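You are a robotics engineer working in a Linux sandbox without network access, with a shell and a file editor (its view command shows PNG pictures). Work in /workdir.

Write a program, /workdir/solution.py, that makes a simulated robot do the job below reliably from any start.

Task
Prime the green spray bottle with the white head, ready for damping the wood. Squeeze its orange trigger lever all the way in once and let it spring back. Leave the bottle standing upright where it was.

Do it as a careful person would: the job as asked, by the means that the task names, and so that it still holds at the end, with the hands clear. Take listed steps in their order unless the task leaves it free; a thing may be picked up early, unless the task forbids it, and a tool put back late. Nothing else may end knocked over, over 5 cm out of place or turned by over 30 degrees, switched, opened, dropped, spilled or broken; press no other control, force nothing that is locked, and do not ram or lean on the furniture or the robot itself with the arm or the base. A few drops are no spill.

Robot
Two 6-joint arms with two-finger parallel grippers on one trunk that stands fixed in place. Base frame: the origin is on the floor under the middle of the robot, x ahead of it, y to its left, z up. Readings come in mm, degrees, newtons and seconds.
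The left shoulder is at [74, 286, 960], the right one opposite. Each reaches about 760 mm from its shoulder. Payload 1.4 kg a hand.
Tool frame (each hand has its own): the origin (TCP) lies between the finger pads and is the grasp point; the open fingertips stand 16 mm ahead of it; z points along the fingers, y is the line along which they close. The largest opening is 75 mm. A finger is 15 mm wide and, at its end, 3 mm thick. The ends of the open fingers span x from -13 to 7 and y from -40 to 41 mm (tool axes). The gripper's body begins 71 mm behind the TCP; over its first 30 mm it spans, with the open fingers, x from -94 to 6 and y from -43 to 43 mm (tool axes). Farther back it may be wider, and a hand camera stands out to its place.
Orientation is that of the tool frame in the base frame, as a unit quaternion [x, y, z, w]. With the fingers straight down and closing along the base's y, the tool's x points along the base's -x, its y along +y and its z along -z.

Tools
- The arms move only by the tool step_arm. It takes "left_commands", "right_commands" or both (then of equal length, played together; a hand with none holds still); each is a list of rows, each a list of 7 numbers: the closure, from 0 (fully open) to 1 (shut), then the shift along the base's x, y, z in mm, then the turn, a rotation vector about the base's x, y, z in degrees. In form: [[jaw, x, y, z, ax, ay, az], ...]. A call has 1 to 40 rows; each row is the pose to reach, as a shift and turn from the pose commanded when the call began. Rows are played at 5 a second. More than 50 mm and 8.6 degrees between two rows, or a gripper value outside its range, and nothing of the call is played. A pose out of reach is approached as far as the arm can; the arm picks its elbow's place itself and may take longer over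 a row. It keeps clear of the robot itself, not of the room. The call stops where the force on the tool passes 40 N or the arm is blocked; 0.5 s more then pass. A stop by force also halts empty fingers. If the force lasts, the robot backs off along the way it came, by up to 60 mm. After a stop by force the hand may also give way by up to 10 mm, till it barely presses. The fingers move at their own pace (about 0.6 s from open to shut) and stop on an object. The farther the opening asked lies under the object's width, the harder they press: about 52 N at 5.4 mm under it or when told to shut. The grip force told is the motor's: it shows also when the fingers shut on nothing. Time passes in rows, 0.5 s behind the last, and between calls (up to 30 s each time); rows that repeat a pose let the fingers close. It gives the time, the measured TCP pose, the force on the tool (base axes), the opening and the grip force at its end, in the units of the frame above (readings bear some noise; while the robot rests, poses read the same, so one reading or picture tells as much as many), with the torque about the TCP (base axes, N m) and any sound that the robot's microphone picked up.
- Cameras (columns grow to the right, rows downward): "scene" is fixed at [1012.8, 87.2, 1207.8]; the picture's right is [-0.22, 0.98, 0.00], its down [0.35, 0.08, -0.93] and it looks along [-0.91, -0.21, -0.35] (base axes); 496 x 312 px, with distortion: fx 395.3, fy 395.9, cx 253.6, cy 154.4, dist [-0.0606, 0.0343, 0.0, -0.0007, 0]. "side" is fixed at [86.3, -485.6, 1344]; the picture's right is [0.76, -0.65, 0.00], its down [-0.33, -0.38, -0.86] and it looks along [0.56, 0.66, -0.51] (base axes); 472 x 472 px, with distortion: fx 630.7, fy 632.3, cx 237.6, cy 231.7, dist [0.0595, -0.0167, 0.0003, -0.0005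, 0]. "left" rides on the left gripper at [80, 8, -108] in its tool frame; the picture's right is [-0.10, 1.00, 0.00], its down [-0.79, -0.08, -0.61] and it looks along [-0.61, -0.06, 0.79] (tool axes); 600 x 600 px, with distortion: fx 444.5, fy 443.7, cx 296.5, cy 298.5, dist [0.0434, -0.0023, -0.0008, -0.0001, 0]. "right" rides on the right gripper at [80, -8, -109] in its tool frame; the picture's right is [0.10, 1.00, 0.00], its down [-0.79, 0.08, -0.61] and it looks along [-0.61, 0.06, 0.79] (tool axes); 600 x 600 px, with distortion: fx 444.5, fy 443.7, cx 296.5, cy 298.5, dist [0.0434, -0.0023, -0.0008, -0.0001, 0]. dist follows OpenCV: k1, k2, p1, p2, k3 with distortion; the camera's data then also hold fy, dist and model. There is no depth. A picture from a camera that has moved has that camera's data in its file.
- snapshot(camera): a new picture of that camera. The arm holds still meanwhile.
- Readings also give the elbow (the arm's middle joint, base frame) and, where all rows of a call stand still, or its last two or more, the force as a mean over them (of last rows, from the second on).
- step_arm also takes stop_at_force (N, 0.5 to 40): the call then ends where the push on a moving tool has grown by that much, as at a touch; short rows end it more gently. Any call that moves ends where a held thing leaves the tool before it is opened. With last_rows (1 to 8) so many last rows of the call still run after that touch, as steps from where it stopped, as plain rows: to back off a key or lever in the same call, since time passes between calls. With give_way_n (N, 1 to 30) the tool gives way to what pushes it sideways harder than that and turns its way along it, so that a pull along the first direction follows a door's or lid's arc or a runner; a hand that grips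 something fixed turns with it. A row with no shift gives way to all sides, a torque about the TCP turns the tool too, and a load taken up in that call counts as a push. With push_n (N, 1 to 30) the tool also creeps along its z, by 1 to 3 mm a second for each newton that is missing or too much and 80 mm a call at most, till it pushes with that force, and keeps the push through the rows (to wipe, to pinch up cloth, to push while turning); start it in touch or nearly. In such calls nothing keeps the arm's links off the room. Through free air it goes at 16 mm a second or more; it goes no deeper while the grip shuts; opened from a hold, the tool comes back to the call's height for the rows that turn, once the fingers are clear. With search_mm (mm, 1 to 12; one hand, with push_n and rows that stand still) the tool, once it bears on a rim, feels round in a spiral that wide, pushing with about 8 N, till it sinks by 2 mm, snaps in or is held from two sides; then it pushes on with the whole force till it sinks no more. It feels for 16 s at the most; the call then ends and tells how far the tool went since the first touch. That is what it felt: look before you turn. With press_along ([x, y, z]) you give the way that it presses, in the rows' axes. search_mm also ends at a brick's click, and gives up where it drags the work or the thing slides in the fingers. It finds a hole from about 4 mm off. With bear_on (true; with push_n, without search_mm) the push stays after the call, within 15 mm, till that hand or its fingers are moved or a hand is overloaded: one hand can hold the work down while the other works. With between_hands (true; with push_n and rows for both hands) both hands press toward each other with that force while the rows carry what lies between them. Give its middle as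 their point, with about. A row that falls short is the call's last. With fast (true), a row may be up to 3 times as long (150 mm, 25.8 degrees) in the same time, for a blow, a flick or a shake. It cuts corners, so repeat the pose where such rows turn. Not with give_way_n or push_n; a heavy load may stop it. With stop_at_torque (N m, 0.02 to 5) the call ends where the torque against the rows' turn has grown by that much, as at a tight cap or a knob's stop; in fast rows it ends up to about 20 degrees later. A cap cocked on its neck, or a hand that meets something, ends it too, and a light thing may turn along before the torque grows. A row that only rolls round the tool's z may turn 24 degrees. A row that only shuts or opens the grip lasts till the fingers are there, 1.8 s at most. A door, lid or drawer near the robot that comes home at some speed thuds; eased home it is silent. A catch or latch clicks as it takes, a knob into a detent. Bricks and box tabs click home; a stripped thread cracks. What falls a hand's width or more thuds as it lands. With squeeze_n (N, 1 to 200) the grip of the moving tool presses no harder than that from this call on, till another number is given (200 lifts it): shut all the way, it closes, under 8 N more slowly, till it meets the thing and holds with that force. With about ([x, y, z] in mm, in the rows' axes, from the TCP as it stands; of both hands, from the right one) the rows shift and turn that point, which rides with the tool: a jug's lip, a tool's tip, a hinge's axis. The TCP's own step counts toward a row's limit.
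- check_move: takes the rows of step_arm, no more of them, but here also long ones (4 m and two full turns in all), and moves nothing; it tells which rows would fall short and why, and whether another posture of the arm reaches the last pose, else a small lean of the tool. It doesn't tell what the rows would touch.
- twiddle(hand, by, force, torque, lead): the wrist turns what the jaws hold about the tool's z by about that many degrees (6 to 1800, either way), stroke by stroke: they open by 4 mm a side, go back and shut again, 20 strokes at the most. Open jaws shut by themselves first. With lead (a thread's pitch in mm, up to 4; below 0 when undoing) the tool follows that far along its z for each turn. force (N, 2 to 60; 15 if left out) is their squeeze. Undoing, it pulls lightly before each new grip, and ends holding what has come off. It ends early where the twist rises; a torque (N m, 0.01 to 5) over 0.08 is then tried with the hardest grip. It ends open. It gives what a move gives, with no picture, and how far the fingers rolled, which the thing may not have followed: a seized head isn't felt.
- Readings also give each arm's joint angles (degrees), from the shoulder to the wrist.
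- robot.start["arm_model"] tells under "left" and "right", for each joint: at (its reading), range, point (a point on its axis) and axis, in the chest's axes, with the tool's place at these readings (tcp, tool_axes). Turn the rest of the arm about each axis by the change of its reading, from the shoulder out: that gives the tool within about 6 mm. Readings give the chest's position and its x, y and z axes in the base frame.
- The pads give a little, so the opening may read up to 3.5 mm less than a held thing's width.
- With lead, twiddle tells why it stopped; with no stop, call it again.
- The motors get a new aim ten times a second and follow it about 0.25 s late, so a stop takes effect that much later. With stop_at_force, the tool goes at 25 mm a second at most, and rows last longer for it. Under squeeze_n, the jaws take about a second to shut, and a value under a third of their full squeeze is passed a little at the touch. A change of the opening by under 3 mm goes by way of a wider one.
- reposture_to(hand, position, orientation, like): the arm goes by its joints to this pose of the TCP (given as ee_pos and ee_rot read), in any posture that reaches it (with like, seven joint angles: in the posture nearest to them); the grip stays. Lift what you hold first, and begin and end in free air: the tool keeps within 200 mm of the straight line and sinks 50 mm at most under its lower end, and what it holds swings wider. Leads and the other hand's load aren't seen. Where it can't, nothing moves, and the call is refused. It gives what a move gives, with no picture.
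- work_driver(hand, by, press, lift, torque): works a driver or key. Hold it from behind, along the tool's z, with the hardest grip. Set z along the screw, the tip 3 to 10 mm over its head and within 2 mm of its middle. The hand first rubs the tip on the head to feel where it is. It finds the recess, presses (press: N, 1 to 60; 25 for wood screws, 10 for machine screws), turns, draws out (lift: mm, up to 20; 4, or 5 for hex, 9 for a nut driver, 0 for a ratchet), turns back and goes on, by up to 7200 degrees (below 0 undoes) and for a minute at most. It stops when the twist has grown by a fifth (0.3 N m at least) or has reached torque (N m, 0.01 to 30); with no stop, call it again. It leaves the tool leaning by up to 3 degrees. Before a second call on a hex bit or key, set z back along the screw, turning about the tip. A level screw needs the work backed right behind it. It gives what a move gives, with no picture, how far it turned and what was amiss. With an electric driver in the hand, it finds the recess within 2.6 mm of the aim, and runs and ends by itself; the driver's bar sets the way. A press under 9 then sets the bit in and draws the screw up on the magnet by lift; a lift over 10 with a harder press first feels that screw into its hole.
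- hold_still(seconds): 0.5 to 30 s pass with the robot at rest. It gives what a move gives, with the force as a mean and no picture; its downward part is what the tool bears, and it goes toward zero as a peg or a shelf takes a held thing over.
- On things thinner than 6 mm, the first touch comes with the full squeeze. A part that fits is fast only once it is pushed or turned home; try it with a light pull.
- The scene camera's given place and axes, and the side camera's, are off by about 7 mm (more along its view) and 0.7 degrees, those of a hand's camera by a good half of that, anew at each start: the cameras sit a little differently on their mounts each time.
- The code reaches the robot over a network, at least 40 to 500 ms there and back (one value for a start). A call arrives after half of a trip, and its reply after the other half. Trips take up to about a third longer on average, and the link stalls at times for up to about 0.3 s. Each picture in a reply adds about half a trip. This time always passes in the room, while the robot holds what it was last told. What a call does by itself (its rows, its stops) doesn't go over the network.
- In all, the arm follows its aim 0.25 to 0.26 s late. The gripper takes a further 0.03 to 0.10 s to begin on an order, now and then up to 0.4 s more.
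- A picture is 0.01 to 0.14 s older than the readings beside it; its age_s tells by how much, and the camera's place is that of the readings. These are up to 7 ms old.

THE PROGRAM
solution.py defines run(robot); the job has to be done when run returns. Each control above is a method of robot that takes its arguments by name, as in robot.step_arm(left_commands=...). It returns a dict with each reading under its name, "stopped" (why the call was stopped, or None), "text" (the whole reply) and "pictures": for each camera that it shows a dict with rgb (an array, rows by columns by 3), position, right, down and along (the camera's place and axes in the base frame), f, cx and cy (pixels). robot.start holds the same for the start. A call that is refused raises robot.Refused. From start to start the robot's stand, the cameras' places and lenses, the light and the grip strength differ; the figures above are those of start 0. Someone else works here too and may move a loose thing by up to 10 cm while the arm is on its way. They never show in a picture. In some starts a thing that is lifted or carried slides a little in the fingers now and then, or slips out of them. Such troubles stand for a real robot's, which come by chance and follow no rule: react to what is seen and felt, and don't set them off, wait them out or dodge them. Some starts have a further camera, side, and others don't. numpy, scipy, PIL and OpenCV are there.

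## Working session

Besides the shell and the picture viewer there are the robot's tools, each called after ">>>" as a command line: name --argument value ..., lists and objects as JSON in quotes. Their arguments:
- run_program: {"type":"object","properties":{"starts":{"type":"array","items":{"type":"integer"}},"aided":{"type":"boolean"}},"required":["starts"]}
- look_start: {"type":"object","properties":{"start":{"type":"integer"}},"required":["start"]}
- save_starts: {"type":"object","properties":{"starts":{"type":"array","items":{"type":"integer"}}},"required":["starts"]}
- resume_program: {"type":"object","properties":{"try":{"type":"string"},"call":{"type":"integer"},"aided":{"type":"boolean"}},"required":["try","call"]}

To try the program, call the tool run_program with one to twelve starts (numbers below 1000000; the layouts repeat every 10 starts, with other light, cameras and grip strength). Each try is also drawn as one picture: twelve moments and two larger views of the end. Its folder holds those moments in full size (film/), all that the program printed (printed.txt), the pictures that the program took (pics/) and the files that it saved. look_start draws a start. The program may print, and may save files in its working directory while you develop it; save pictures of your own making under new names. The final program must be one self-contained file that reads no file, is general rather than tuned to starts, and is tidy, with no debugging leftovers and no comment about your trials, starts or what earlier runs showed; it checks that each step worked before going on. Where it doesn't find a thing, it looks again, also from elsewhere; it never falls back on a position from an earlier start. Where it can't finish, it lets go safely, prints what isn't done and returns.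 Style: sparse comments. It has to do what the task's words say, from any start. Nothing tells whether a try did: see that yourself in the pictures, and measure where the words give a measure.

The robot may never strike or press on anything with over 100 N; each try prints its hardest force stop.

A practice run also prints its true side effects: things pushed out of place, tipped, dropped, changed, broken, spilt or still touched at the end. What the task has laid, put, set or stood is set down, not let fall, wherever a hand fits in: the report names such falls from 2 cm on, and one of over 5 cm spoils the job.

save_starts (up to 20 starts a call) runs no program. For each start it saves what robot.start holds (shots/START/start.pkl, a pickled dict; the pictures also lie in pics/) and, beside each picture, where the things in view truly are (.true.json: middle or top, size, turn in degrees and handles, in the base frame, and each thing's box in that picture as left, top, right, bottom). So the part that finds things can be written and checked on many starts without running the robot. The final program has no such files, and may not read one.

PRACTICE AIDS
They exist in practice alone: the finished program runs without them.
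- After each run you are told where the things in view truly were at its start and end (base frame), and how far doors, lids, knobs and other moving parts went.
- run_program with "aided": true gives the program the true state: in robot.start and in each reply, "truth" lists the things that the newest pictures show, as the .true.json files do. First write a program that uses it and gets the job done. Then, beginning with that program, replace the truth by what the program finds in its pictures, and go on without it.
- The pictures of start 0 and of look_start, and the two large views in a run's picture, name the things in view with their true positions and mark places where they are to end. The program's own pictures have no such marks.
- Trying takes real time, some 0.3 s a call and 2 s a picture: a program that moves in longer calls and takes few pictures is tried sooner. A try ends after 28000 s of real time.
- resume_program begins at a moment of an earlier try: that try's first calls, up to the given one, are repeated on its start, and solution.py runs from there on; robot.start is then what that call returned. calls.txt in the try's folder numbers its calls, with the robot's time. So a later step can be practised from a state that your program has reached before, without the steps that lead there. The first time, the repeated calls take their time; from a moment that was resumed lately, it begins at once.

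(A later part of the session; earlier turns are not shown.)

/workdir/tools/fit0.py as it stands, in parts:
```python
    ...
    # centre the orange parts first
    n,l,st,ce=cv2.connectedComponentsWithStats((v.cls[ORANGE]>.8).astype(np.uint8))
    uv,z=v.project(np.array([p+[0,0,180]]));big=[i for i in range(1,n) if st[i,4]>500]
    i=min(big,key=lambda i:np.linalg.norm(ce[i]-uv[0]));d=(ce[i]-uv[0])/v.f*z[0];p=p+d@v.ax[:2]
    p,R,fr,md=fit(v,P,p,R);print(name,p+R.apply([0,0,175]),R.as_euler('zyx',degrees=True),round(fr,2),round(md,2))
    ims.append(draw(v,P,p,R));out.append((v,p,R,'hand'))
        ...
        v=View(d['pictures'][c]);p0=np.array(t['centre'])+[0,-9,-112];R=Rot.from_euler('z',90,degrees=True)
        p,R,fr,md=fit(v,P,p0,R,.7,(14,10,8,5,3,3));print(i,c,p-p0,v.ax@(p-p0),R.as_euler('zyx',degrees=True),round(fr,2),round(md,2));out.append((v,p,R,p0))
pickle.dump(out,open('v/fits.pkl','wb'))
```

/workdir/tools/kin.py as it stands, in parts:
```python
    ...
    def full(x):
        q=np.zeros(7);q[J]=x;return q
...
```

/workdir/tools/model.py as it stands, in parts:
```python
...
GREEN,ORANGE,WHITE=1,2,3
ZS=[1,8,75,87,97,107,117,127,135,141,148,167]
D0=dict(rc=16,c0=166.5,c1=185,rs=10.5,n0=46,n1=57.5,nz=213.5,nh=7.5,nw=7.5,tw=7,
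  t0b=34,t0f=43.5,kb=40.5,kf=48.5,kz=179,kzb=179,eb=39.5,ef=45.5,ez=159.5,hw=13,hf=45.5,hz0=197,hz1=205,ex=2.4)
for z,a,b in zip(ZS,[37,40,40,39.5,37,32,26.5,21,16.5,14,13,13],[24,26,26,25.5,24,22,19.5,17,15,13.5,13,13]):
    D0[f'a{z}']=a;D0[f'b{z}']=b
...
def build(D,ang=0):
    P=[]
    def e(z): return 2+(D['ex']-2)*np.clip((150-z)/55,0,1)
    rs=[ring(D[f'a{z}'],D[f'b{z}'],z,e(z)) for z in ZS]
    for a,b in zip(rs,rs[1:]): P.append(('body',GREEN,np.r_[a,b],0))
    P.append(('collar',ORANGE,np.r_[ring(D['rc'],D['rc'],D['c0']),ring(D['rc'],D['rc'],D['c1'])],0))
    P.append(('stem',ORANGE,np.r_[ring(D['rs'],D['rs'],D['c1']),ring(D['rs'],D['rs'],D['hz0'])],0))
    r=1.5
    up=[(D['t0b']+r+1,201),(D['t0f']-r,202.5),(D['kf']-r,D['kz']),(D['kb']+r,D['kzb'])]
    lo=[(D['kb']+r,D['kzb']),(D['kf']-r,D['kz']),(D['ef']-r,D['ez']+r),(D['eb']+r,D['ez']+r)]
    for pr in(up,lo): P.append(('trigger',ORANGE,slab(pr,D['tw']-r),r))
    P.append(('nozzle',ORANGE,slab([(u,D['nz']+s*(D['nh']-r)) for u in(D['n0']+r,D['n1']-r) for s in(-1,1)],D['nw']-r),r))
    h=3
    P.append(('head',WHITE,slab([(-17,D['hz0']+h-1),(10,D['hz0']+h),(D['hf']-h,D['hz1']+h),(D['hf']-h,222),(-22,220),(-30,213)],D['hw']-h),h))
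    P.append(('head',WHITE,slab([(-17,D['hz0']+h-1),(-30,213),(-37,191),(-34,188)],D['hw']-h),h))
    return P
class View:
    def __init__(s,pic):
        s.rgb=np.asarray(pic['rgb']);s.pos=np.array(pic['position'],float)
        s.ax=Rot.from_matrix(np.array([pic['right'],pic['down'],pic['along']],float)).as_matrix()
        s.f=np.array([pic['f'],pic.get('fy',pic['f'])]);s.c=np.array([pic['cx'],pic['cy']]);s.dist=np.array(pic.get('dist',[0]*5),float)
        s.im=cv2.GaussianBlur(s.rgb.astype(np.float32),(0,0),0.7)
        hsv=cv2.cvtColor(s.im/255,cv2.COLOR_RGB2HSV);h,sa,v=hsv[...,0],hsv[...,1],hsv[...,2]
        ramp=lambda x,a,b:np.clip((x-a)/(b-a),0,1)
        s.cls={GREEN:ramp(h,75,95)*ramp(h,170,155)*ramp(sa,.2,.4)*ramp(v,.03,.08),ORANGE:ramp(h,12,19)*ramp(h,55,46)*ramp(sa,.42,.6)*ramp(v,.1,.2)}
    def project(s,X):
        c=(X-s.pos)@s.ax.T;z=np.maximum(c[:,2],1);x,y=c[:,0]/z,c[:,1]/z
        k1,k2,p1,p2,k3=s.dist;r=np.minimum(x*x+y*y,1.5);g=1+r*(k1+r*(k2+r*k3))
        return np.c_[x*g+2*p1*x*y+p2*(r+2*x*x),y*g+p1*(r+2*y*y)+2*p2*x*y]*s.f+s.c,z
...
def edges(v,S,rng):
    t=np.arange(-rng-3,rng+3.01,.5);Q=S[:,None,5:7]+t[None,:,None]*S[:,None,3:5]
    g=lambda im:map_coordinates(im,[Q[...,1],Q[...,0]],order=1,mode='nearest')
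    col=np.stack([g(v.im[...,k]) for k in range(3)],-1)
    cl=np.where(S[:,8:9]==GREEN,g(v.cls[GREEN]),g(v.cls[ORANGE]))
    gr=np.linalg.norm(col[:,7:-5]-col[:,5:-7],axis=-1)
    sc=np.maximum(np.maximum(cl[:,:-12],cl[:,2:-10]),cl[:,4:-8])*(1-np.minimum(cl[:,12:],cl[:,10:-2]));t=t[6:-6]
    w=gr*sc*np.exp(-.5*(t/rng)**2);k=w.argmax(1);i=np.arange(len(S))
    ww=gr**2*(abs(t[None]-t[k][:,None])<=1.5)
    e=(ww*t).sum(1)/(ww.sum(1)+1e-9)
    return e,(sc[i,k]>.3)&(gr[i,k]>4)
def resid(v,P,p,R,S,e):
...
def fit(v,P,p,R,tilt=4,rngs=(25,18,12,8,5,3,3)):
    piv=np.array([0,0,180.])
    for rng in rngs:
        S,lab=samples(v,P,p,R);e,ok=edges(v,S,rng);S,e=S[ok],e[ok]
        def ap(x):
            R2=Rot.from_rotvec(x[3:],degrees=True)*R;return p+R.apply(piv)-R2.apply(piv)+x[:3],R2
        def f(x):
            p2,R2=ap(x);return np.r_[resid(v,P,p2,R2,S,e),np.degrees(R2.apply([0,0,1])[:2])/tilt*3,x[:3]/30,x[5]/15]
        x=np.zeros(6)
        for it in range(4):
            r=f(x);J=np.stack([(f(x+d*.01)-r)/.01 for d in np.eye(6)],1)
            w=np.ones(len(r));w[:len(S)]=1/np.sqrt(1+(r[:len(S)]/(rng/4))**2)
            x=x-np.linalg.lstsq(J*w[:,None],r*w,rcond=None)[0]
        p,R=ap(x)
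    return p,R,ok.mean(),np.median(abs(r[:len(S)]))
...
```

```bash
cd /workdir; export OMP_NUM_THREADS=1 OPENBLAS_NUM_THREADS=1
python3 - <<'E'
s=open('tools/model.py').read()
a=s.index("        s.im=cv2.Gauss");b=s.index("    def project")
s=s[:a]+'''        im=cv2.GaussianBlur(s.rgb.astype(np.float32),(0,0),0.7)
        px=im[::4,::4].reshape(-1,3);px=px[(px.min(1)>40)&(px.max(1)<240)]
        s.im=im/np.median(px/px.mean(1,keepdims=True),0).astype(np.float32)
        hsv=cv2.cvtColor(s.im/255,cv2.COLOR_RGB2HSV);h,sa,v=hsv[...,0],hsv[...,1],hsv[...,2]
        ramp=lambda x,a,b:np.clip((x-a)/(b-a),0,1)
        s.cls={GREEN:ramp(h,75,95)*ramp(h,170,155)*ramp(sa,.1,.45)*ramp(v,.03,.08),ORANGE:ramp(h,10,18)*ramp(h,58,48)*ramp(sa,.12,.62)*ramp(v,.08,.16)}
'''+s[b:]
s=s.replace("sc=np.maximum(np.maximum(cl[:,:-12],cl[:,2:-10]),cl[:,4:-8])*(1-np.minimum(cl[:,12:],cl[:,10:-2]))","sc=np.clip(np.maximum(np.maximum(cl[:,:-12],cl[:,2:-10]),cl[:,4:-8])-np.maximum(cl[:,12:],cl[:,10:-2]),0,1)")
s=s.replace("(sc[i,k]>.3)","(sc[i,k]>.15)")
s=s.replace("D0=dict(rc=16,c0=166.5,c1=185,rs=10.5,n0=46,n1=57.5,nz=213.5,nh=7.5,nw=7.5,tw=7,","D0=dict(rc=16,c0=166.3,c1=184.5,rs=10.7,n0=44.4,n1=57.5,nz=216.8,nh=7.6,nw=7.8,tw=7,")
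s=s.replace("t0b=34,t0f=43.5,kb=40.5,kf=48.5,kz=179,kzb=179,eb=39.5,ef=45.5,ez=159.5,hw=13,hf=45.5,hz0=197,hz1=205,ex=2.4","t0b=32,t0f=40.5,kb=39.7,kf=46.5,kz=180,kzb=181,eb=38.4,ef=43.7,ez=158.9,hw=12.5,hf=44,hz0=197,hz1=206,ex=2.5")
s=s.replace("[37,40,40,39.5,37,32,26.5,21,16.5,14,13,13],[24,26,26,25.5,24,22,19.5,17,15,13.5,13,13]","[35,40.5,40.5,39.4,35.2,30.5,25.6,20.1,15.8,13.3,13,13],[22,26,26,25,23,20.5,18.5,16.8,15,13.3,13,13]")
s=s.replace("(-22,220),(-30,213)","(-20,221),(-28.5,213)").replace("(-30,213),(-37,191),(-34,188)","(-28.5,213),(-35.5,191),(-33,188.5)")
s=s.replace("    piv=np.array([0,0,180.])\n","    piv=np.array([0,0,180.])\n")
open('tools/model.py','w').write(s)
s=open('tools/fit0.py').read()
s=s.replace("(v.cls[ORANGE]>.8)","(v.cls[ORANGE]>.9)").replace("    p,R,fr,md=fit(v,P,p,R);","    if name[0] in'sh': p=np.array([577.5,-105.8,772.5])\n    if name[:3]=='lev': p=p+[0,0,5]\n    p,R,fr,md=fit(v,P,p,R,rngs=(12,10,8,5,4,3,3));")
s=s.replace("(14,10,8,5,3,3)","(8,8,6,5,3,3)")
open('tools/fit0.py','w').write(s)
E
python3 tools/fit0.py | head -8;  python3 tools/joint.py
```

```text
level0 [ 569.1 -113.3  955.7] [92.5  2.  -1.1] 0.98 0.4
level35 [ 569.2 -112.1  948.5] [87.6  4.7 -0.1] 0.97 0.32
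level70 [ 567.4 -112.1  956.5] [87.2  4.9  0.1] 0.92 0.28
s150 [ 576.6 -105.9  947.3] [87.9  1.4 -0.4] 0.97 0.45
s100 [ 577.6 -106.   948.2] [86.6  0.7 -0.1] 0.95 0.44
s65 [ 577.8 -105.5  949.3] [91.1  3.6 -0.1] 0.93 0.5
l1 [ 566.6 -111.9  976.9] [89.1 -2.2 -2.2] 0.93 0.44
half [ 576.5 -105.8  947.5] [87.9  1.3 -0.3] 0.94 0.39
8 0.33 [0.4 0.3 0.3 0.5 0.5 0.6 0.5 0.4] -0.05271716153838073
6 0.35 [0.4 0.3 0.3 0.3 0.3 0.4 0.4 0.3] 0.017698162514075313
5 0.35 [0.3 0.4 0.3 0.3 0.3 0.4 0.3 0.2] 0.05709093714861137
4 0.35 [0.3 0.3 0.3 0.3 0.3 0.3 0.3 0.2] 0.09783184772820011
3 0.34 [0.3 0.3 0.2 0.3 0.3 0.3 0.3 0.3] 0.14040867945432867
3 0.35 [0.3 0.3 0.2 0.3 0.3 0.3 0.3 0.2] 0.15724241421415966
3 0.35 [0.3 0.3 0.2 0.2 0.3 0.3 0.3 0.2] 0.1651021898229301
2.5 0.35 [0.2 0.3 0.2 0.2 0.3 0.3 0.3 0.2] 0.1906231245471166
{'rc': 16.1, 'c0': 166.1, 'c1': 184.0, 'rs': 10.7, 'n0': 43.8, 'n1': 57.2, 'nz': 217.2, 'nh': 7.6, 'nw': 7.9, 'tw': 6.8, 't0b': 30.2, 't0f': 40.2, 'kb': 39.8, 'kf': 46.5, 'kz': 178.1, 'kzb': 178.7, 'eb': 38.2, 'ef': 43.8, 'ez': 158.7, 'hw': 12.5, 'hf': 44.0, 'hz0': 197.0, 'hz1': 206.0, 'ex': 2.5, 'a1': 33.4, 'b1': 21.2, 'a8': 40.8, 'b8': 25.7, 'a75': 40.8, 'b75': 26.1, 'a87': 39.3, 'b87': 25.1, 'a97': 35.0, 'b97': 22.4, 'a107': 30.5, 'b107': 19.3, 'a117': 25.5, 'b117': 18.4, 'a127': 20.2, 'b127': 17.6, 'a135': 15.8, 'b135': 15.2, 'a141': 13.7, 'b141': 13.5, 'a148': 13.2, 'b148': 13.0, 'a167': 13.3, 'b167': 13.3}
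[ 570.  -113.2  955.9] [91.4  1.6 -1.2]
[ 572.3 -110.1  948.3] [89.   4.7 -0.2]
[ 569.5 -107.4  956.1] [88.4  5.1 -0.2]
[ 577.2 -105.9  947.9] [89.4  2.9 -1. ]
[ 578.4 -106.   948.8] [89.2  2.8 -0.7]
[ 578.6 -105.4  950. ] [89.5  2.7 -0.4]
[ 566.8 -113.   976.5] [89.  -2.1 -1.8]
[ 576.7 -105.8  947.9] [89.1  2.8 -0.9]
[-1.   1.4 -0.2] [4.5 4.  1.4] [-0.4  0.2 -1. ]
```

View /workdir/v/a.png

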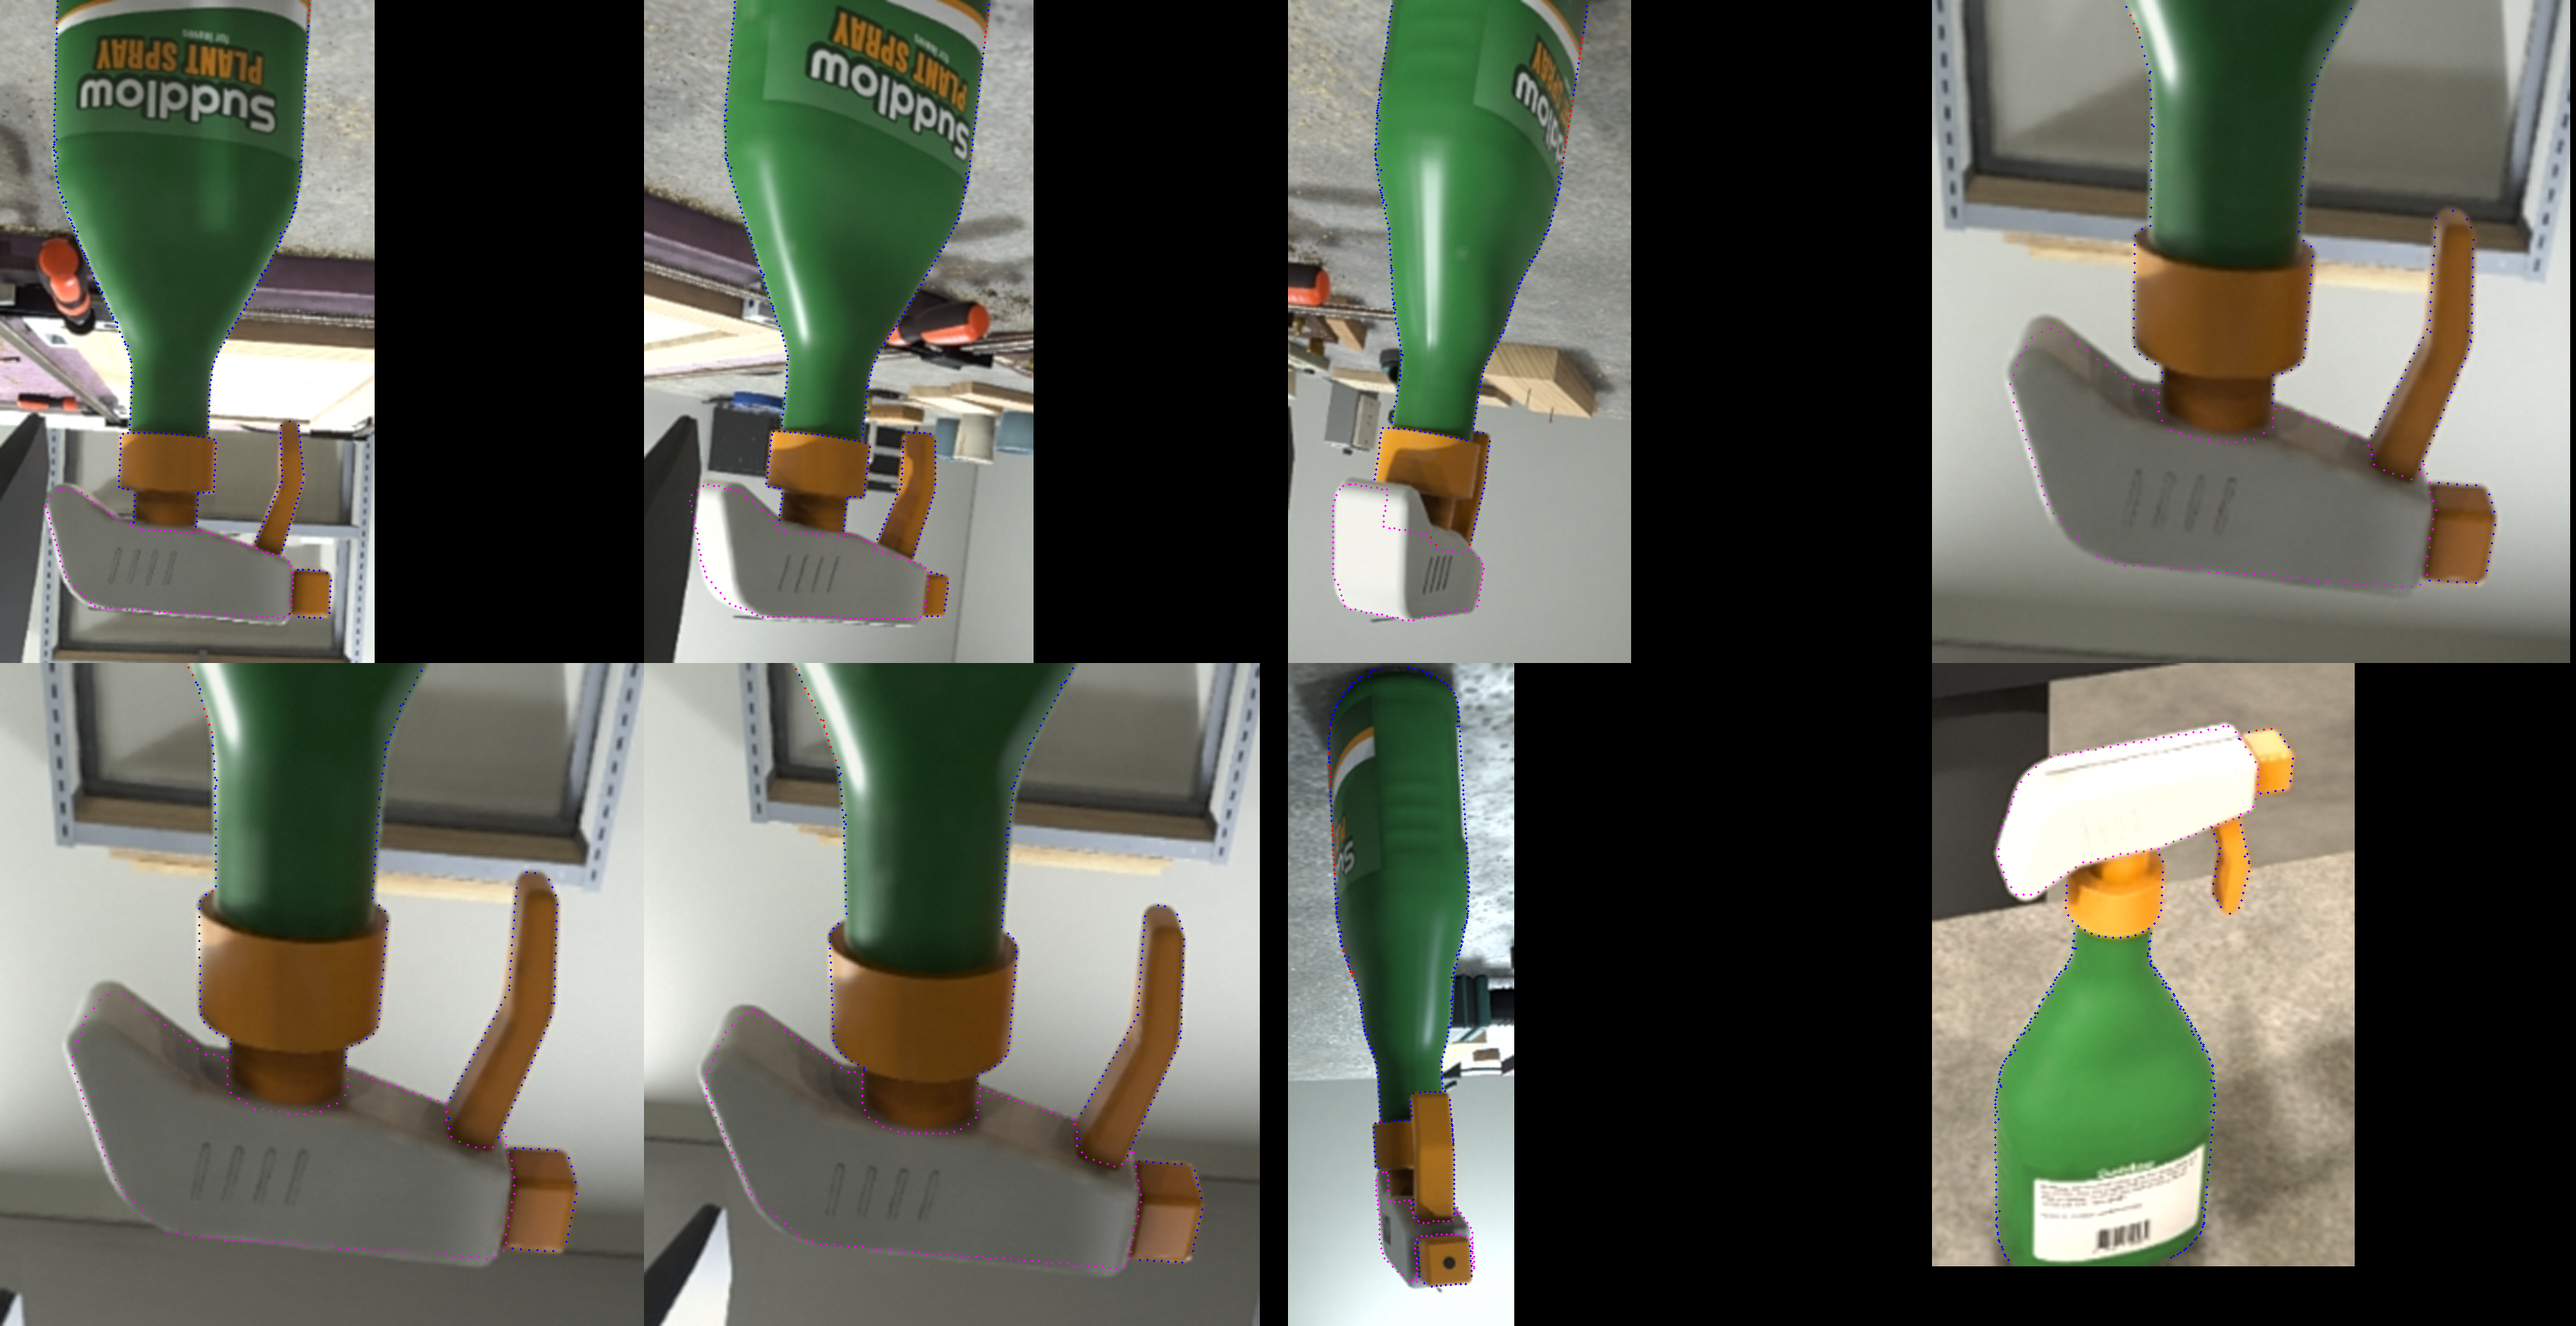

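```bash
cd /workdir; export OMP_NUM_THREADS=1 OPENBLAS_NUM_THREADS=1
cat > solution.py <<'E'
"""Prime the spray bottle: pinch its trigger against its neck once, then let go.

A shape model of the bottle is fitted to the pictures. The fixed cameras give its rough place;
the hand's camera, calibrated on the fingertips, steers the level hand around neck and trigger.
Units are mm and degrees.
"""
from collections import namedtuple

import cv2
import numpy as np
from scipy.ndimage import map_coordinates
from scipy.optimize import least_squares
from scipy.spatial.transform import Rotation

GREEN, ORANGE, WHITE = 1, 2, 3
UP = np.array([0.0, 0.0, 1.0])

# Bottle frame: origin in the middle of the foot, x toward the nozzle, z up.
BODY = [(1, 33.5, 21.2), (8, 40.8, 25.8), (75, 40.8, 26.1), (87, 39.3, 25.1), (97, 35.0, 22.4),
        (107, 30.5, 19.8), (117, 25.5, 18.4), (127, 20.2, 17.3), (135, 15.8, 15.2),
        (141, 13.7, 13.5), (148, 13.2, 13.1), (166, 13.2, 13.2)]  # height, half length, half width
COLLAR = np.array([0.0, 0.0, 176.0])
PIVOT = np.array([36.0, 0.0, 203.0])
FULL_STROKE = 20.0
# The TCP's place for the pinch; low enough for the wedge-shaped fingers to pass under the head.
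PINCH = np.array([14.5, 0.0, 154.0])
PINCH_SHORT = 4.0

# Tool frame: outline of the open +y finger near its tip, as the hand's camera sees it.
FINGER = np.array([[4.7, 45.8, -9.4], [4.7, 40.7, 16.5], [4.7, 37.5, 15.9], [-5.4, 37.5, 15.9],
                   [-19.9, 37.5, 0.0]])
OPENING = 75.0
STANDOFF = 170.0
SQUEEZE_N = 35

Part = namedtuple("Part", "name colour corners rounding")
Outline = namedtuple("Outline", "points pixels normals rounding colour on_lever")
Sighting = namedtuple("Sighting", "pose lever score match")


class Setback(Exception):
    """A step did not work."""


class Pose:
    def __init__(self, pos, rot):
        self.pos, self.rot = np.array(pos, float), rot

    def apply(self, points):
        return self.rot.apply(points) + self.pos

    def inverse(self):
        return Pose(-self.rot.inv().apply(self.pos), self.rot.inv())

    def __mul__(self, other):
        return Pose(self.apply(other.pos), self.rot * other.rot)

    def nudged(self, shift, turn, about):
        """Shifted, and turned about one of its own points."""
        rot = Rotation.from_rotvec(turn, degrees=True) * self.rot
        return Pose(self.apply(about) + shift - rot.apply(about), rot)


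def turn_between(start, end):
    return (end * start.inv()).as_rotvec(degrees=True)


def about_z(angle):
    return Rotation.from_euler("z", angle, degrees=True)


def ramp(value, zero, one):
    return np.clip((value - zero) / (one - zero), 0, 1)


def sample(image, pixels, order=1):
    return map_coordinates(image, [pixels[..., 1], pixels[..., 0]], order=order, mode="nearest")


def grid(reach, step):
    line = np.arange(-reach, reach + step / 2, step)
    return np.stack(np.meshgrid(line, line), -1).reshape(-1, 2)


# ---------------------------------------------------------------- the bottle's shape

def ring(z, a, b):
    power = 2 / (2 + 0.5 * ramp(z, 150, 95))
    angle = np.linspace(0, 2 * np.pi, 32, endpoint=False)
    unit = np.c_[np.cos(angle), np.sin(angle)]
    return np.c_[np.sign(unit) * abs(unit) ** power * [a, b], np.full(len(angle), z)]


def slab(profile, half_width):
    return np.array([[x, y, z] for x, z in profile for y in (-half_width, half_width)], float)


PARTS = [Part("body", GREEN, np.r_[ring(*a), ring(*b)], 0) for a, b in zip(BODY, BODY[1:])] + [
    Part("collar", ORANGE, np.r_[ring(166.1, 16.1, 16.1), ring(184, 16.1, 16.1)], 0),
    Part("stem", ORANGE, np.r_[ring(184, 10.7, 10.7), ring(196, 10.7, 10.7)], 0),
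    Part("lever", ORANGE, slab([(32.7, 201), (38.7, 202.5), (45, 178.1), (41.3, 178.7)], 5.3), 1.5),
    Part("lever", ORANGE, slab([(41.3, 178.7), (45, 178.1), (42.3, 160.2), (39.7, 160.2)], 5.3), 1.5),
    Part("nozzle", ORANGE, slab([(45.3, 211.1), (55.7, 211.1), (55.7, 223.3), (45.3, 223.3)], 6.4), 1.5),
    Part("head", WHITE, slab([(-17, 198), (10, 199), (41, 209), (41, 222), (-20, 221), (-28, 213)], 10), 3),
    Part("head", WHITE, slab([(-17, 198), (-28, 213), (-35.5, 190), (-33, 187)], 10), 3),
]


def pull_lever(points, angle):
    return Rotation.from_euler("y", angle, degrees=True).apply(points - PIVOT) + PIVOT


def back_to_front(eye):
    def rank(part):
        if part.name in ("head", "nozzle"):
            return 0 if eye[2] < 198 else 4, (part.name == "nozzle") * (eye[0] - 44)
        if part.name == "lever":
            return 3 if eye[0] > 25 else 1, 0
        return 2, -abs(part.corners[:, 2].mean() - eye[2])
    return sorted(PARTS, key=rank)


# ---------------------------------------------------------------- seeing

def camera_pose(picture):
    axes = np.array([picture["right"], picture["down"], picture["along"]], float)
    return Pose(picture["position"], Rotation.from_matrix(axes.T))


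class View:
    """One picture with its camera and its maps of green and orange."""

    def __init__(self, picture, camera=None, tool=None, opening=OPENING):
        self.camera = camera or camera_pose(picture)
        self.tool, self.opening = tool, opening
        self.focal = np.array([picture["f"], picture.get("fy", picture["f"])], float)
        self.centre = np.array([picture["cx"], picture["cy"]], float)
        self.dist = np.zeros(5) if picture.get("dist") is None else np.array(picture["dist"], float)
        image = cv2.GaussianBlur(np.asarray(picture["rgb"], np.float32), (0, 0), 0.7)
        greys = image[::4, ::4].reshape(-1, 3)
        greys = greys[(greys.min(1) > 30) & (greys.max(1) < 240)]
        if len(greys):
            image /= np.median(greys / greys.mean(1, keepdims=True), 0)
        self.image = image
        hue, sat, val = cv2.split(cv2.cvtColor(image / 255, cv2.COLOR_RGB2HSV))
        self.green = ramp(hue, 75, 95) * ramp(hue, 170, 155) * ramp(sat, 0.1, 0.45) * ramp(val, 0.03, 0.08)
        self.orange = ramp(hue, 10, 18) * ramp(hue, 58, 48) * ramp(sat, 0.12, 0.62) * ramp(val, 0.08, 0.16)

    def project(self, points, camera=None):
        local = (camera or self.camera).inverse().apply(points)
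        depth = np.maximum(local[:, 2], 1)
        x, y = local[:, 0] / depth, local[:, 1] / depth
        k1, k2, p1, p2, k3 = self.dist
        r2 = np.minimum(x * x + y * y, 1.5)
        gain = 1 + r2 * (k1 + r2 * (k2 + r2 * k3))
        bent = np.c_[x * gain + 2 * p1 * x * y + p2 * (r2 + 2 * x * x),
                     y * gain + 2 * p2 * x * y + p1 * (r2 + 2 * y * y)]
        return bent * self.focal + self.centre, depth

    def point_at(self, pixel, depth):
        flat = (np.array([[pixel]], float) - self.centre) / self.focal
        return self.camera.apply(np.r_[cv2.undistortPoints(flat, np.eye(3), self.dist)[0, 0], 1] * depth)

    def tint(self, colour, pixels):
        """How much the pixels (one outline point per first index) look like their point's colour."""
        result = np.empty(pixels.shape[:-1])
        for wanted, image in ((GREEN, self.green), (ORANGE, self.orange)):
            result[colour == wanted] = sample(image, pixels[colour == wanted])
        return result

    def behind_fingers(self, points):
        if self.tool is None:
            return np.zeros(len(points), bool)
        to_tool = self.tool.inverse()
        eye, points = to_tool.apply(self.camera.pos), to_tool.apply(points)
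        sideways = points[:, 1] - eye[1]
        share = (np.copysign(self.opening / 2, sideways) - eye[1]) / (sideways + 1e-9)
        x, _, z = (eye + share[:, None] * (points - eye)).T
        return (share < 0.95) & (z < 18) & (x < 20) & (x > -8 - 0.9 * (16 - z))


def outline(view, pose, lever=0.0, spacing=3.0):
    """Points along the visible rims of the green and orange parts."""
    labels = np.zeros(view.green.shape, np.uint8)
    pieces = []
    for part in back_to_front(pose.inverse().apply(view.camera.pos)):
        corners = pull_lever(part.corners, lever) if part.name == "lever" else part.corners
        pixels, depth = view.project(pose.apply(corners))
        hull = cv2.convexHull(pixels.astype(np.float32), returnPoints=False)[:, 0]
        rounding = part.rounding * view.focal[0] / max(depth.mean(), 50)
        polygon = np.round(np.clip(pixels[hull], -5000, 5000) * 16).astype(np.int32)
        cv2.fillConvexPoly(labels, polygon, part.colour, shift=4)
        if rounding > 0.7:
            cv2.polylines(labels, [polygon], True, part.colour, round(2 * rounding - 0.5), shift=4)
        if part.colour == WHITE:
            continue
        after = np.roll(hull, -1)
        sides = pixels[after] - pixels[hull]
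        lengths = np.linalg.norm(sides, axis=1) + 1e-9
        run = np.r_[0, np.cumsum(lengths)]
        marks = np.arange(spacing / 2, run[-1], max(spacing, run[-1] / 400))
        side = np.searchsorted(run, marks) - 1
        share = ((marks - run[side]) / lengths[side])[:, None]
        spots = pixels[hull[side]] + share * sides[side]
        normals = sides[side][:, ::-1] * [1, -1] / lengths[side, None]
        normals *= np.sign(((spots - pixels[hull].mean(0)) * normals).sum(1))[:, None]
        points = (1 - share) * part.corners[hull[side]] + share * part.corners[after[side]]
        pieces.append((points, spots + rounding * normals, normals, np.full(len(side), rounding),
                       np.full(len(side), part.colour), np.full(len(side), part.name == "lever"),
                       np.full(len(side), part.name in ("lever", "nozzle"))))
    *fields, slim = map(np.concatenate, zip(*pieces))
    rim = Outline(*fields)
    inner = sample(labels, rim.pixels - 1.5 * rim.normals, 0)
    outer = sample(labels, rim.pixels + 2.5 * rim.normals, 0)
    keep = (outer == 0) | (outer == GREEN) & (rim.colour == ORANGE)
    keep |= (outer == WHITE) & slim & (abs(rim.normals[:, 0]) > 0.6)
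    keep &= (inner == rim.colour) & ((rim.pixels > 3) & (rim.pixels < np.array(labels.shape[::-1]) - 4)).all(1)
    keep &= ~view.behind_fingers(pose.apply(posed_points(rim, lever)))
    return Outline(*(field[keep] for field in rim))


def posed_points(rim, lever):
    return np.where(rim.on_lever[:, None], pull_lever(rim.points, lever), rim.points)


def edge_offsets(view, rim, reach):
    """For each outline point: how far outward its colour ends, and whether such an edge was found."""
    steps = np.arange(-reach - 3, reach + 3.01, 0.5)
    pixels = rim.pixels[:, None] + steps[None, :, None] * rim.normals[:, None]
    rgb = np.stack([sample(view.image[..., k], pixels) for k in range(3)], -1)
    tint = view.tint(rim.colour, pixels)
    contrast = np.linalg.norm(rgb[:, 7:-5] - rgb[:, 5:-7], axis=-1)
    inside = np.maximum.reduce([tint[:, :-12], tint[:, 2:-10], tint[:, 4:-8]])
    drop = np.clip(inside - np.maximum(tint[:, 10:-2], tint[:, 12:]), 0, 1)
    steps = steps[6:-6]
    best = (contrast * drop * np.exp(-0.5 * (steps / reach) ** 2)).argmax(1)
    weight = contrast ** 2 * (abs(steps - steps[best, None]) <= 1.5) + 1e-9
    rows = np.arange(len(best))
    return (weight * steps).sum(1) / weight.sum(1), (drop[rows, best] > 0.15) & (contrast[rows, best] > 3)


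def fit(view, guess, turn_doubt, lever=0.0, lever_doubt=0.01):
    """Pull the model's outline onto the picture's edges. The doubts say how far the guess may be off."""
    state = np.zeros(7)
    stiffness = 3 / np.r_[60, 60, 60, turn_doubt, lever_doubt]
    px_per_mm = view.focal[0] / max(view.project(guess.apply(COLLAR[None]))[1][0], 50)

    def model(x):
        return guess.nudged(x[:3], x[3:6], COLLAR), lever + x[6]

    for reach in np.maximum(np.array([5, 4, 3, 2, 1.2, 1]) * px_per_mm, 3):
        rim = outline(view, *model(state))
        offsets, found = edge_offsets(view, rim, reach)
        if found.sum() < 30:
            return None
        rim, offsets = Outline(*(field[found] for field in rim)), offsets[found]

        def misfit(x):
            pose, angle = model(x)
            pixels = view.project(pose.apply(posed_points(rim, angle)))[0]
            return ((pixels - rim.pixels) * rim.normals).sum(1) + rim.rounding - offsets

        now = misfit(state)
        slopes = np.stack([(misfit(state + 0.01 * axis) - now) / 0.01 for axis in np.eye(7)], 1)
        step = np.zeros(7)
        for _ in range(5):
            weight = 1 / np.sqrt(1 + ((now + slopes @ step) / (reach / 3)) ** 2)
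            step = -np.linalg.lstsq(np.r_[slopes * weight[:, None], np.diag(stiffness)],
                                    np.r_[now * weight, state * stiffness], rcond=None)[0]
        state += step

    rim = outline(view, *model(state))
    offsets, found = edge_offsets(view, rim, 3)
    hits = found & (abs(offsets) < max(1.3, 0.6 * px_per_mm))
    match = min(hits[rim.colour == c].sum() / max((rim.colour == c).sum(), 15) for c in (GREEN, ORANGE))
    return Sighting(*model(state), hits.sum() - 0.5 * (~hits).sum(), match)


def collar_spots(view):
    """The thickest orange patches that border on green, as (pixel, radius)."""
    orange = cv2.morphologyEx((view.orange > 0.6).astype(np.uint8), cv2.MORPH_CLOSE, np.ones((2, 2)))
    green = cv2.morphologyEx((view.green > 0.6).astype(np.uint8), cv2.MORPH_OPEN, np.ones((4, 4)))
    radius = cv2.distanceTransform(orange, cv2.DIST_L2, 5)
    radius[cv2.distanceTransform(1 - green, cv2.DIST_L2, 5) > 1.7 * radius + 3] = 0
    for _ in range(3):
        _, size, _, pixel = cv2.minMaxLoc(radius)
        if size < 2.5:
            return
        yield np.array(pixel, float), size
        cv2.circle(radius, pixel, int(3 * size), 0, -1)


def rough_poses(view, pixel, size):
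    """Upright poses, the likeliest first, that put the collar near this pixel."""
    depth = view.focal[0] * 10.5 / size
    px_per_mm = view.focal[0] / depth
    shifts = grid(10, 2) * px_per_mm
    results = []
    for heading in range(0, 360, 20):
        pose = Pose(view.point_at(pixel, depth) - COLLAR, about_z(heading))
        rim = outline(view, pose, spacing=4 * px_per_mm)
        if len(rim.points) < 20:
            continue
        best = []
        for scale in 1.07 ** np.arange(-5, 6):
            spots = (pixel + scale * (rim.pixels - pixel))[:, None] + shifts
            across = (2 * px_per_mm * rim.normals)[:, None]
            agree = view.tint(rim.colour, spots - across) - view.tint(rim.colour, spots + across)
            score = np.where(rim.colour == ORANGE, 2, 1) @ (agree - 0.2)
            place = view.point_at(pixel + shifts[score.argmax()], depth / scale)
            best.append((score.max(), Pose(place - COLLAR, pose.rot)))
        results.append(max(best, key=lambda entry: entry[0]))
    return [pose for _, pose in sorted(results, key=lambda entry: -entry[0])]


def find_bottle(view):
    tilt_doubt = 1 if view.tool is None else 5
    best = None
    for pixel, size in collar_spots(view):
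        for guess in rough_poses(view, pixel, size)[:4]:
            seen = fit(view, guess, [tilt_doubt, tilt_doubt, 40])
            if seen and seen.match > 0.5 and (best is None or seen.score > best.score):
                best = seen
        if best and best.match > 0.7:
            break
    return best


def calibrate_mount(views, nominal):
    """The hand camera's pose in the tool frame, from the open fingertips in its pictures."""
    slopes = []
    for view in views:
        shade = np.log(view.image.mean(2) + 10)
        slopes.append((cv2.Sobel(shade, -1, 1, 0), cv2.Sobel(shade, -1, 0, 1)))
    share = np.linspace(0.02, 0.98, 25)[:, None]
    fingers, seen = [], []
    for corners in (FINGER, FINGER * [1, -1, 1]):
        points = np.concatenate([a + (b - a) * (share if np.linalg.norm(b - a) > 5 else share[4::8])
                                 for a, b in zip(corners, corners[1:])])
        pixels = views[0].project(points, nominal)[0]
        normals = np.gradient(pixels, axis=0)[:, ::-1] * [1, -1]
        normals /= np.linalg.norm(normals, axis=1, keepdims=True)
        shift = np.zeros(2)
        for shifts in (grid(0.1 * views[0].focal[0], 1), grid(1.5, 0.25)):
            spots = pixels + (shift + shifts)[:, None]
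            score = sum(np.sqrt(abs(sample(dx, spots) * normals[:, 0] + sample(dy, spots) * normals[:, 1]))
                        for dx, dy in slopes).mean(1)
            shift = shift + shifts[score.argmax()]
        fingers.append(points)
        seen.append(pixels.mean(0) + shift)

    def misfit(x):
        camera = nominal.nudged(x[:3], x[3:], np.zeros(3))
        off = [views[0].project(points, camera)[0].mean(0) - spot for points, spot in zip(fingers, seen)]
        return np.r_[np.ravel(off) / 0.5, x[:3] / 3, x[3:] / 1]

    result = least_squares(misfit, np.zeros(6))
    print('mount', result.x.round(1), round(result.cost, 1))
    if result.cost > 20:
        raise Setback("the fingertips are not where the hand's camera should see them")
    return nominal.nudged(result.x[:3], result.x[3:], np.zeros(3))
E
cp solution.py tools/part1.py
cat > tools/t_find.py <<'E'
import sys,pickle,json,time,glob;sys.path.insert(0,'.');sys.path.insert(0,'tools')
from solution import *
np.set_printoptions(precision=1,suppress=True,linewidth=200)
def show(s,t0): return 'NONE' if s is None else f"{s.pose.apply(COLLAR)-t0} {s.pose.rot.as_euler('zyx',degrees=True)} sc {s.score} m {s.match:.2f}"
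if __name__=='__main__':
  for name,c,r in pickle.load(open('runs/002_start0/log.pkl','rb')):
    tool=Pose(r[c+'_ee_pos'],Rotation.from_quat(r[c+'_ee_rot'])) if c in('left','right') else None
    t=time.time();v=View(r['pictures'][c],tool=tool);s=find_bottle(v);print(name,c,show(s,[565,-101,976]),round(time.time()-t,1))
    if tool and name!='half': calibrate_mount([v],tool.inverse()*v.camera)
  for i in sorted(int(x.split('/')[1]) for x in glob.glob('shots/*')):
    d=pickle.load(open(f'shots/{i}/start.pkl','rb'))
    t0=np.array([x for x in json.load(open(f'shots/{i}/pics/000_scene.true.json'))['things'] if x['name']=='water spray bottle'][0]['centre'])+[0,-9,64]
    for c in('scene','side'):
        if c in d['pictures']:
            t=time.time();s=find_bottle(View(d['pictures'][c]));print(i,c,show(s,t0),round(time.time()-t,1))
E
python3 tools/t_find.py
```

```text
Traceback (most recent call last):
  File "/workdir/tools/t_find.py", line 7, in <module>
    tool=Pose(r[c+'_ee_pos'],Rotation.from_quat(r[c+'_ee_rot'])) if c in('left','right') else None
              ~^^^^^^^^^^^^^
KeyError: 'right_ee_pos'
```

```bash
cd /workdir; export OMP_NUM_THREADS=1 OPENBLAS_NUM_THREADS=1
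python3 - <<'E'
import pickle
r=pickle.load(open('runs/002_start0/log.pkl','rb'))[0][2];print({k:v for k,v in r.items() if k!='pictures'})
s=open('tools/t_find.py').read()
s=s.replace("tool=Pose(r[c+'_ee_pos'],Rotation.from_quat(r[c+'_ee_rot'])) if","tool=camera_pose(r['pictures'][c])*(camera_pose(d0['pictures'][c]).inverse()*Pose(d0[c+'_ee_pos'],Rotation.from_quat(d0[c+'_ee_rot']))) if").replace("if __name__","d0=pickle.load(open('shots/0/start.pkl','rb'))\nif __name__")
open('tools/t_find.py','w').write(s)
E
python3 tools/t_find.py
```

```text
{'stopped': None, 'text': 'taken', 'taken': '', 'truth': [{'name': 'water spray bottle trigger', 'centre': [565.0, -61.0, 980.0], 'handles': [[565.0, -54.0, 975.0]], 'moves': 'turns', 'axis': [-1.0, 0.0, 0.0], 'pivot': [565.0, -65.0, 1003.0], 'now': -0.0, 'shut_open': [0.0, 20.0]}, {'name': 'water spray bottle', 'centre': [565.0, -92.0, 912.0], 'size': [99.0, 52.0, 225.0], 'yaw': -90.0, 'tilt': 0, 'foot_top_z': [800.0, 1025.0]}, {'name': 'right long clamp screw handle', 'centre': [806.0, -177.0, 852.0], 'handles': [[786.0, -176.0, 852.0]], 'moves': 'turns', 'axis': [1.0, -0.07, 0.0], 'pivot': [796.0, -177.0, 852.0], 'now': -0.0, 'shut_open': [-3024.0, 1080.0]}]}
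level0 right [  4.8 -12.2 -19.2] [92.1  1.5 -1.2] sc 283.0 m 0.85 0.8
mount [-1.5  1.8  0.1 -0.2 -0.3 -0.6] 0.6
level35 right [  6.9  -9.5 -26.6] [89.   4.7 -0.2] sc 276.0 m 0.91 1.0
mount [-1.7  1.8  0.2 -0.2 -0.3 -0.6] 0.6
level70 right [  4.4  -7.1 -18.8] [88.4  5.   0. ] sc 210.0 m 0.84 0.7
mount [-1.7  1.8  0.2 -0.2 -0.3 -0.6] 0.6
s150 right [ 11.8  -4.9 -27.3] [89.2  2.8 -1. ] sc 155.0 m 0.86 0.5
mount [-1.2  1.7 -0.6 -0.2 -0.4 -0.6] 0.5
s100 right [ 13.3  -5.  -26.2] [89.2  2.9 -0.8] sc 183.5 m 0.88 0.5
mount [-1.2  1.7 -0.6 -0.2 -0.4 -0.6] 0.5
s65 right [ 13.5  -4.4 -25. ] [89.6  2.8 -0.4] sc 199.0 m 0.84 0.6
mount [-1.2  1.7 -0.5 -0.1 -0.4 -0.7] 0.6
s65 scene [9.3 6.8 4.3] [88.8  0.3  0.4] sc 195.0 m 0.92 0.7
s65 side [-13.2  -0.3  -0.4] [90.4 -0.   0.2] sc 208.5 m 0.92 0.8
l1 left [  1.7 -11.4   1.6] [89.  -2.1 -1.9] sc 249.5 m 0.72 0.8
mount [ 3.3 -1.8 -7.9 -0.1 -0.5  1.5] 5.6
half right [ 11.5  -4.8 -27.1] [88.8  2.8 -0.9] sc 162.0 m 0.86 0.6
l2 left [  1.7 -11.6   1.6] [89.  -2.1 -1.9] sc 268.0 m 0.77 0.9
mount [ 3.3 -1.8 -7.9 -0.1 -0.5  1.5] 5.5
0 scene [9.1 6.6 4. ] [89.   0.2  0.5] sc 200.5 m 0.94 0.8
0 side [-13.5  -0.5  -0.2] [90.3 -0.   0.2] sc 206.5 m 0.93 0.9
1 scene [ 3.1 -0.2 -5.3] [88.9 -0.2  0. ] sc 149.5 m 0.86 0.8
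1 side [-5.4  6.1  1.9] [90.5 -0.  -0.1] sc 172.0 m 0.86 0.9
2 scene [-4.7  0.5  0.5] [87.8  0.  -0.2] sc 162.0 m 0.89 0.8
2 side [ -1.6 -10.5   1.5] [89.9  0.1 -0.2] sc 183.0 m 0.86 1.0
3 scene [ 5.9 -1.8  6.3] [90.4 -0.  -0.2] sc 121.0 m 0.83 1.0
3 side [ 3.8  1.5 -1.7] [90.3 -0.   0.2] sc 248.0 m 0.94 0.8
4 scene [ 5.1 -1.8 -2.4] [90.3  0.4  0.1] sc 172.0 m 0.91 0.8
4 side [-0.5 20.6  2.5] [92.2 -0.1  0.1] sc 113.0 m 0.77 0.8
5 scene [11.9  3.4  1.9] [90.7  0.1  0.1] sc 203.0 m 0.97 0.7
5 side [-3.2 14.5  5.7] [90.5 -0.1  0.1] sc 199.0 m 0.88 0.9
6 scene [-1.  -3.5 -0.4] [90.7 -0.1  0.2] sc 184.5 m 0.92 0.8
6 side [-4.6 -3.9  0.7] [89.5 -0.1  0.2] sc 193.5 m 0.89 0.9
7 scene [ 5.1 -0.3  0.1] [88.5  0.2 -0.1] sc 132.0 m 0.86 0.8
7 side [ 7.1 -0.  -8.3] [90.6  0.   0.1] sc 171.0 m 0.85 0.9
8 scene [ 2.6  7.1 -1.7] [89.1  0.2 -0.2] sc 132.5 m 0.86 0.7
8 side [ 1.8  3.6 -8.7] [90.1  0.  -0.2] sc 246.0 m 0.96 0.7
9 scene [ 2.8 -8.1 -3.1] [90.1  0.2 -0.3] sc 158.5 m 0.91 0.8
9 side [-6.1 -2.9 -8.6] [90.2 -0.  -0.1] sc 166.5 m 0.86 0.8
10 scene [ 4.1 -3.   1.9] [88.8  0.3 -0.3] sc 156.0 m 0.92 0.7
10 side [-4.7 -4.8  3.7] [89.4  0.2 -0.3] sc 203.5 m 0.84 0.7
11 scene [-1.9  9.9  4.4] [88.4  0.1  0.1] sc 184.5 m 0.90 0.7
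11 side [-2.9  3.8 -2. ] [90.5 -0.1  0. ] sc 168.5 m 0.83 0.8
12 scene [-15.6 -12.9   3.1] [90.4  0.   0.2] sc 122.0 m 0.87 0.9
12 side [-3.  -0.6  2.4] [90.3  0.3 -0.2] sc 278.0 m 0.95 0.8
13 scene [ 0.7  6.5 -9.4] [87.4  0.   0.4] sc 171.0 m 0.97 1.0
13 side NONE 2.5
14 scene [-10.2   6.    2.1] [89.   0.1 -0.5] sc 208.5 m 0.96 0.8
14 side [-13.7  -8.7   7.4] [90.  -0.1  0.1] sc 175.5 m 0.88 0.8
15 scene [13.7  5.7 10.1] [89.5  0.1 -0.3] sc 136.0 m 0.87 0.9
15 side [ 7.3  1.9 -3.6] [90.5 -0.2  0.2] sc 171.0 m 0.92 0.9
16 scene [-0.6 -8.1  2.9] [89.3  0.3  0. ] sc 158.0 m 0.90 0.8
16 side [-0.2  9.  -0.1] [90.6 -0.1 -0. ] sc 192.0 m 0.92 1.4
17 scene [-3.8  5.3  0.4] [88.4  0.  -0.2] sc 146.5 m 0.88 0.8
17 side [-4.8 -4.8  6.6] [90.4 -0.1  0. ] sc 168.5 m 0.84 0.8
18 scene [12.5  0.4  9.1] [87.2  0.  -1.1] sc 173.0 m 0.96 0.8
18 side [-4.5  1.1  2. ] [89.4 -0.   0.3] sc 174.5 m 0.85 0.9
19 scene [-1.1 -7.2  1.7] [89.2 -0.2 -0.5] sc 167.0 m 0.88 0.8
19 side [ 1.2 -0.3  4.3] [90.  -0.1  0.3] sc 182.5 m 0.91 0.9
```

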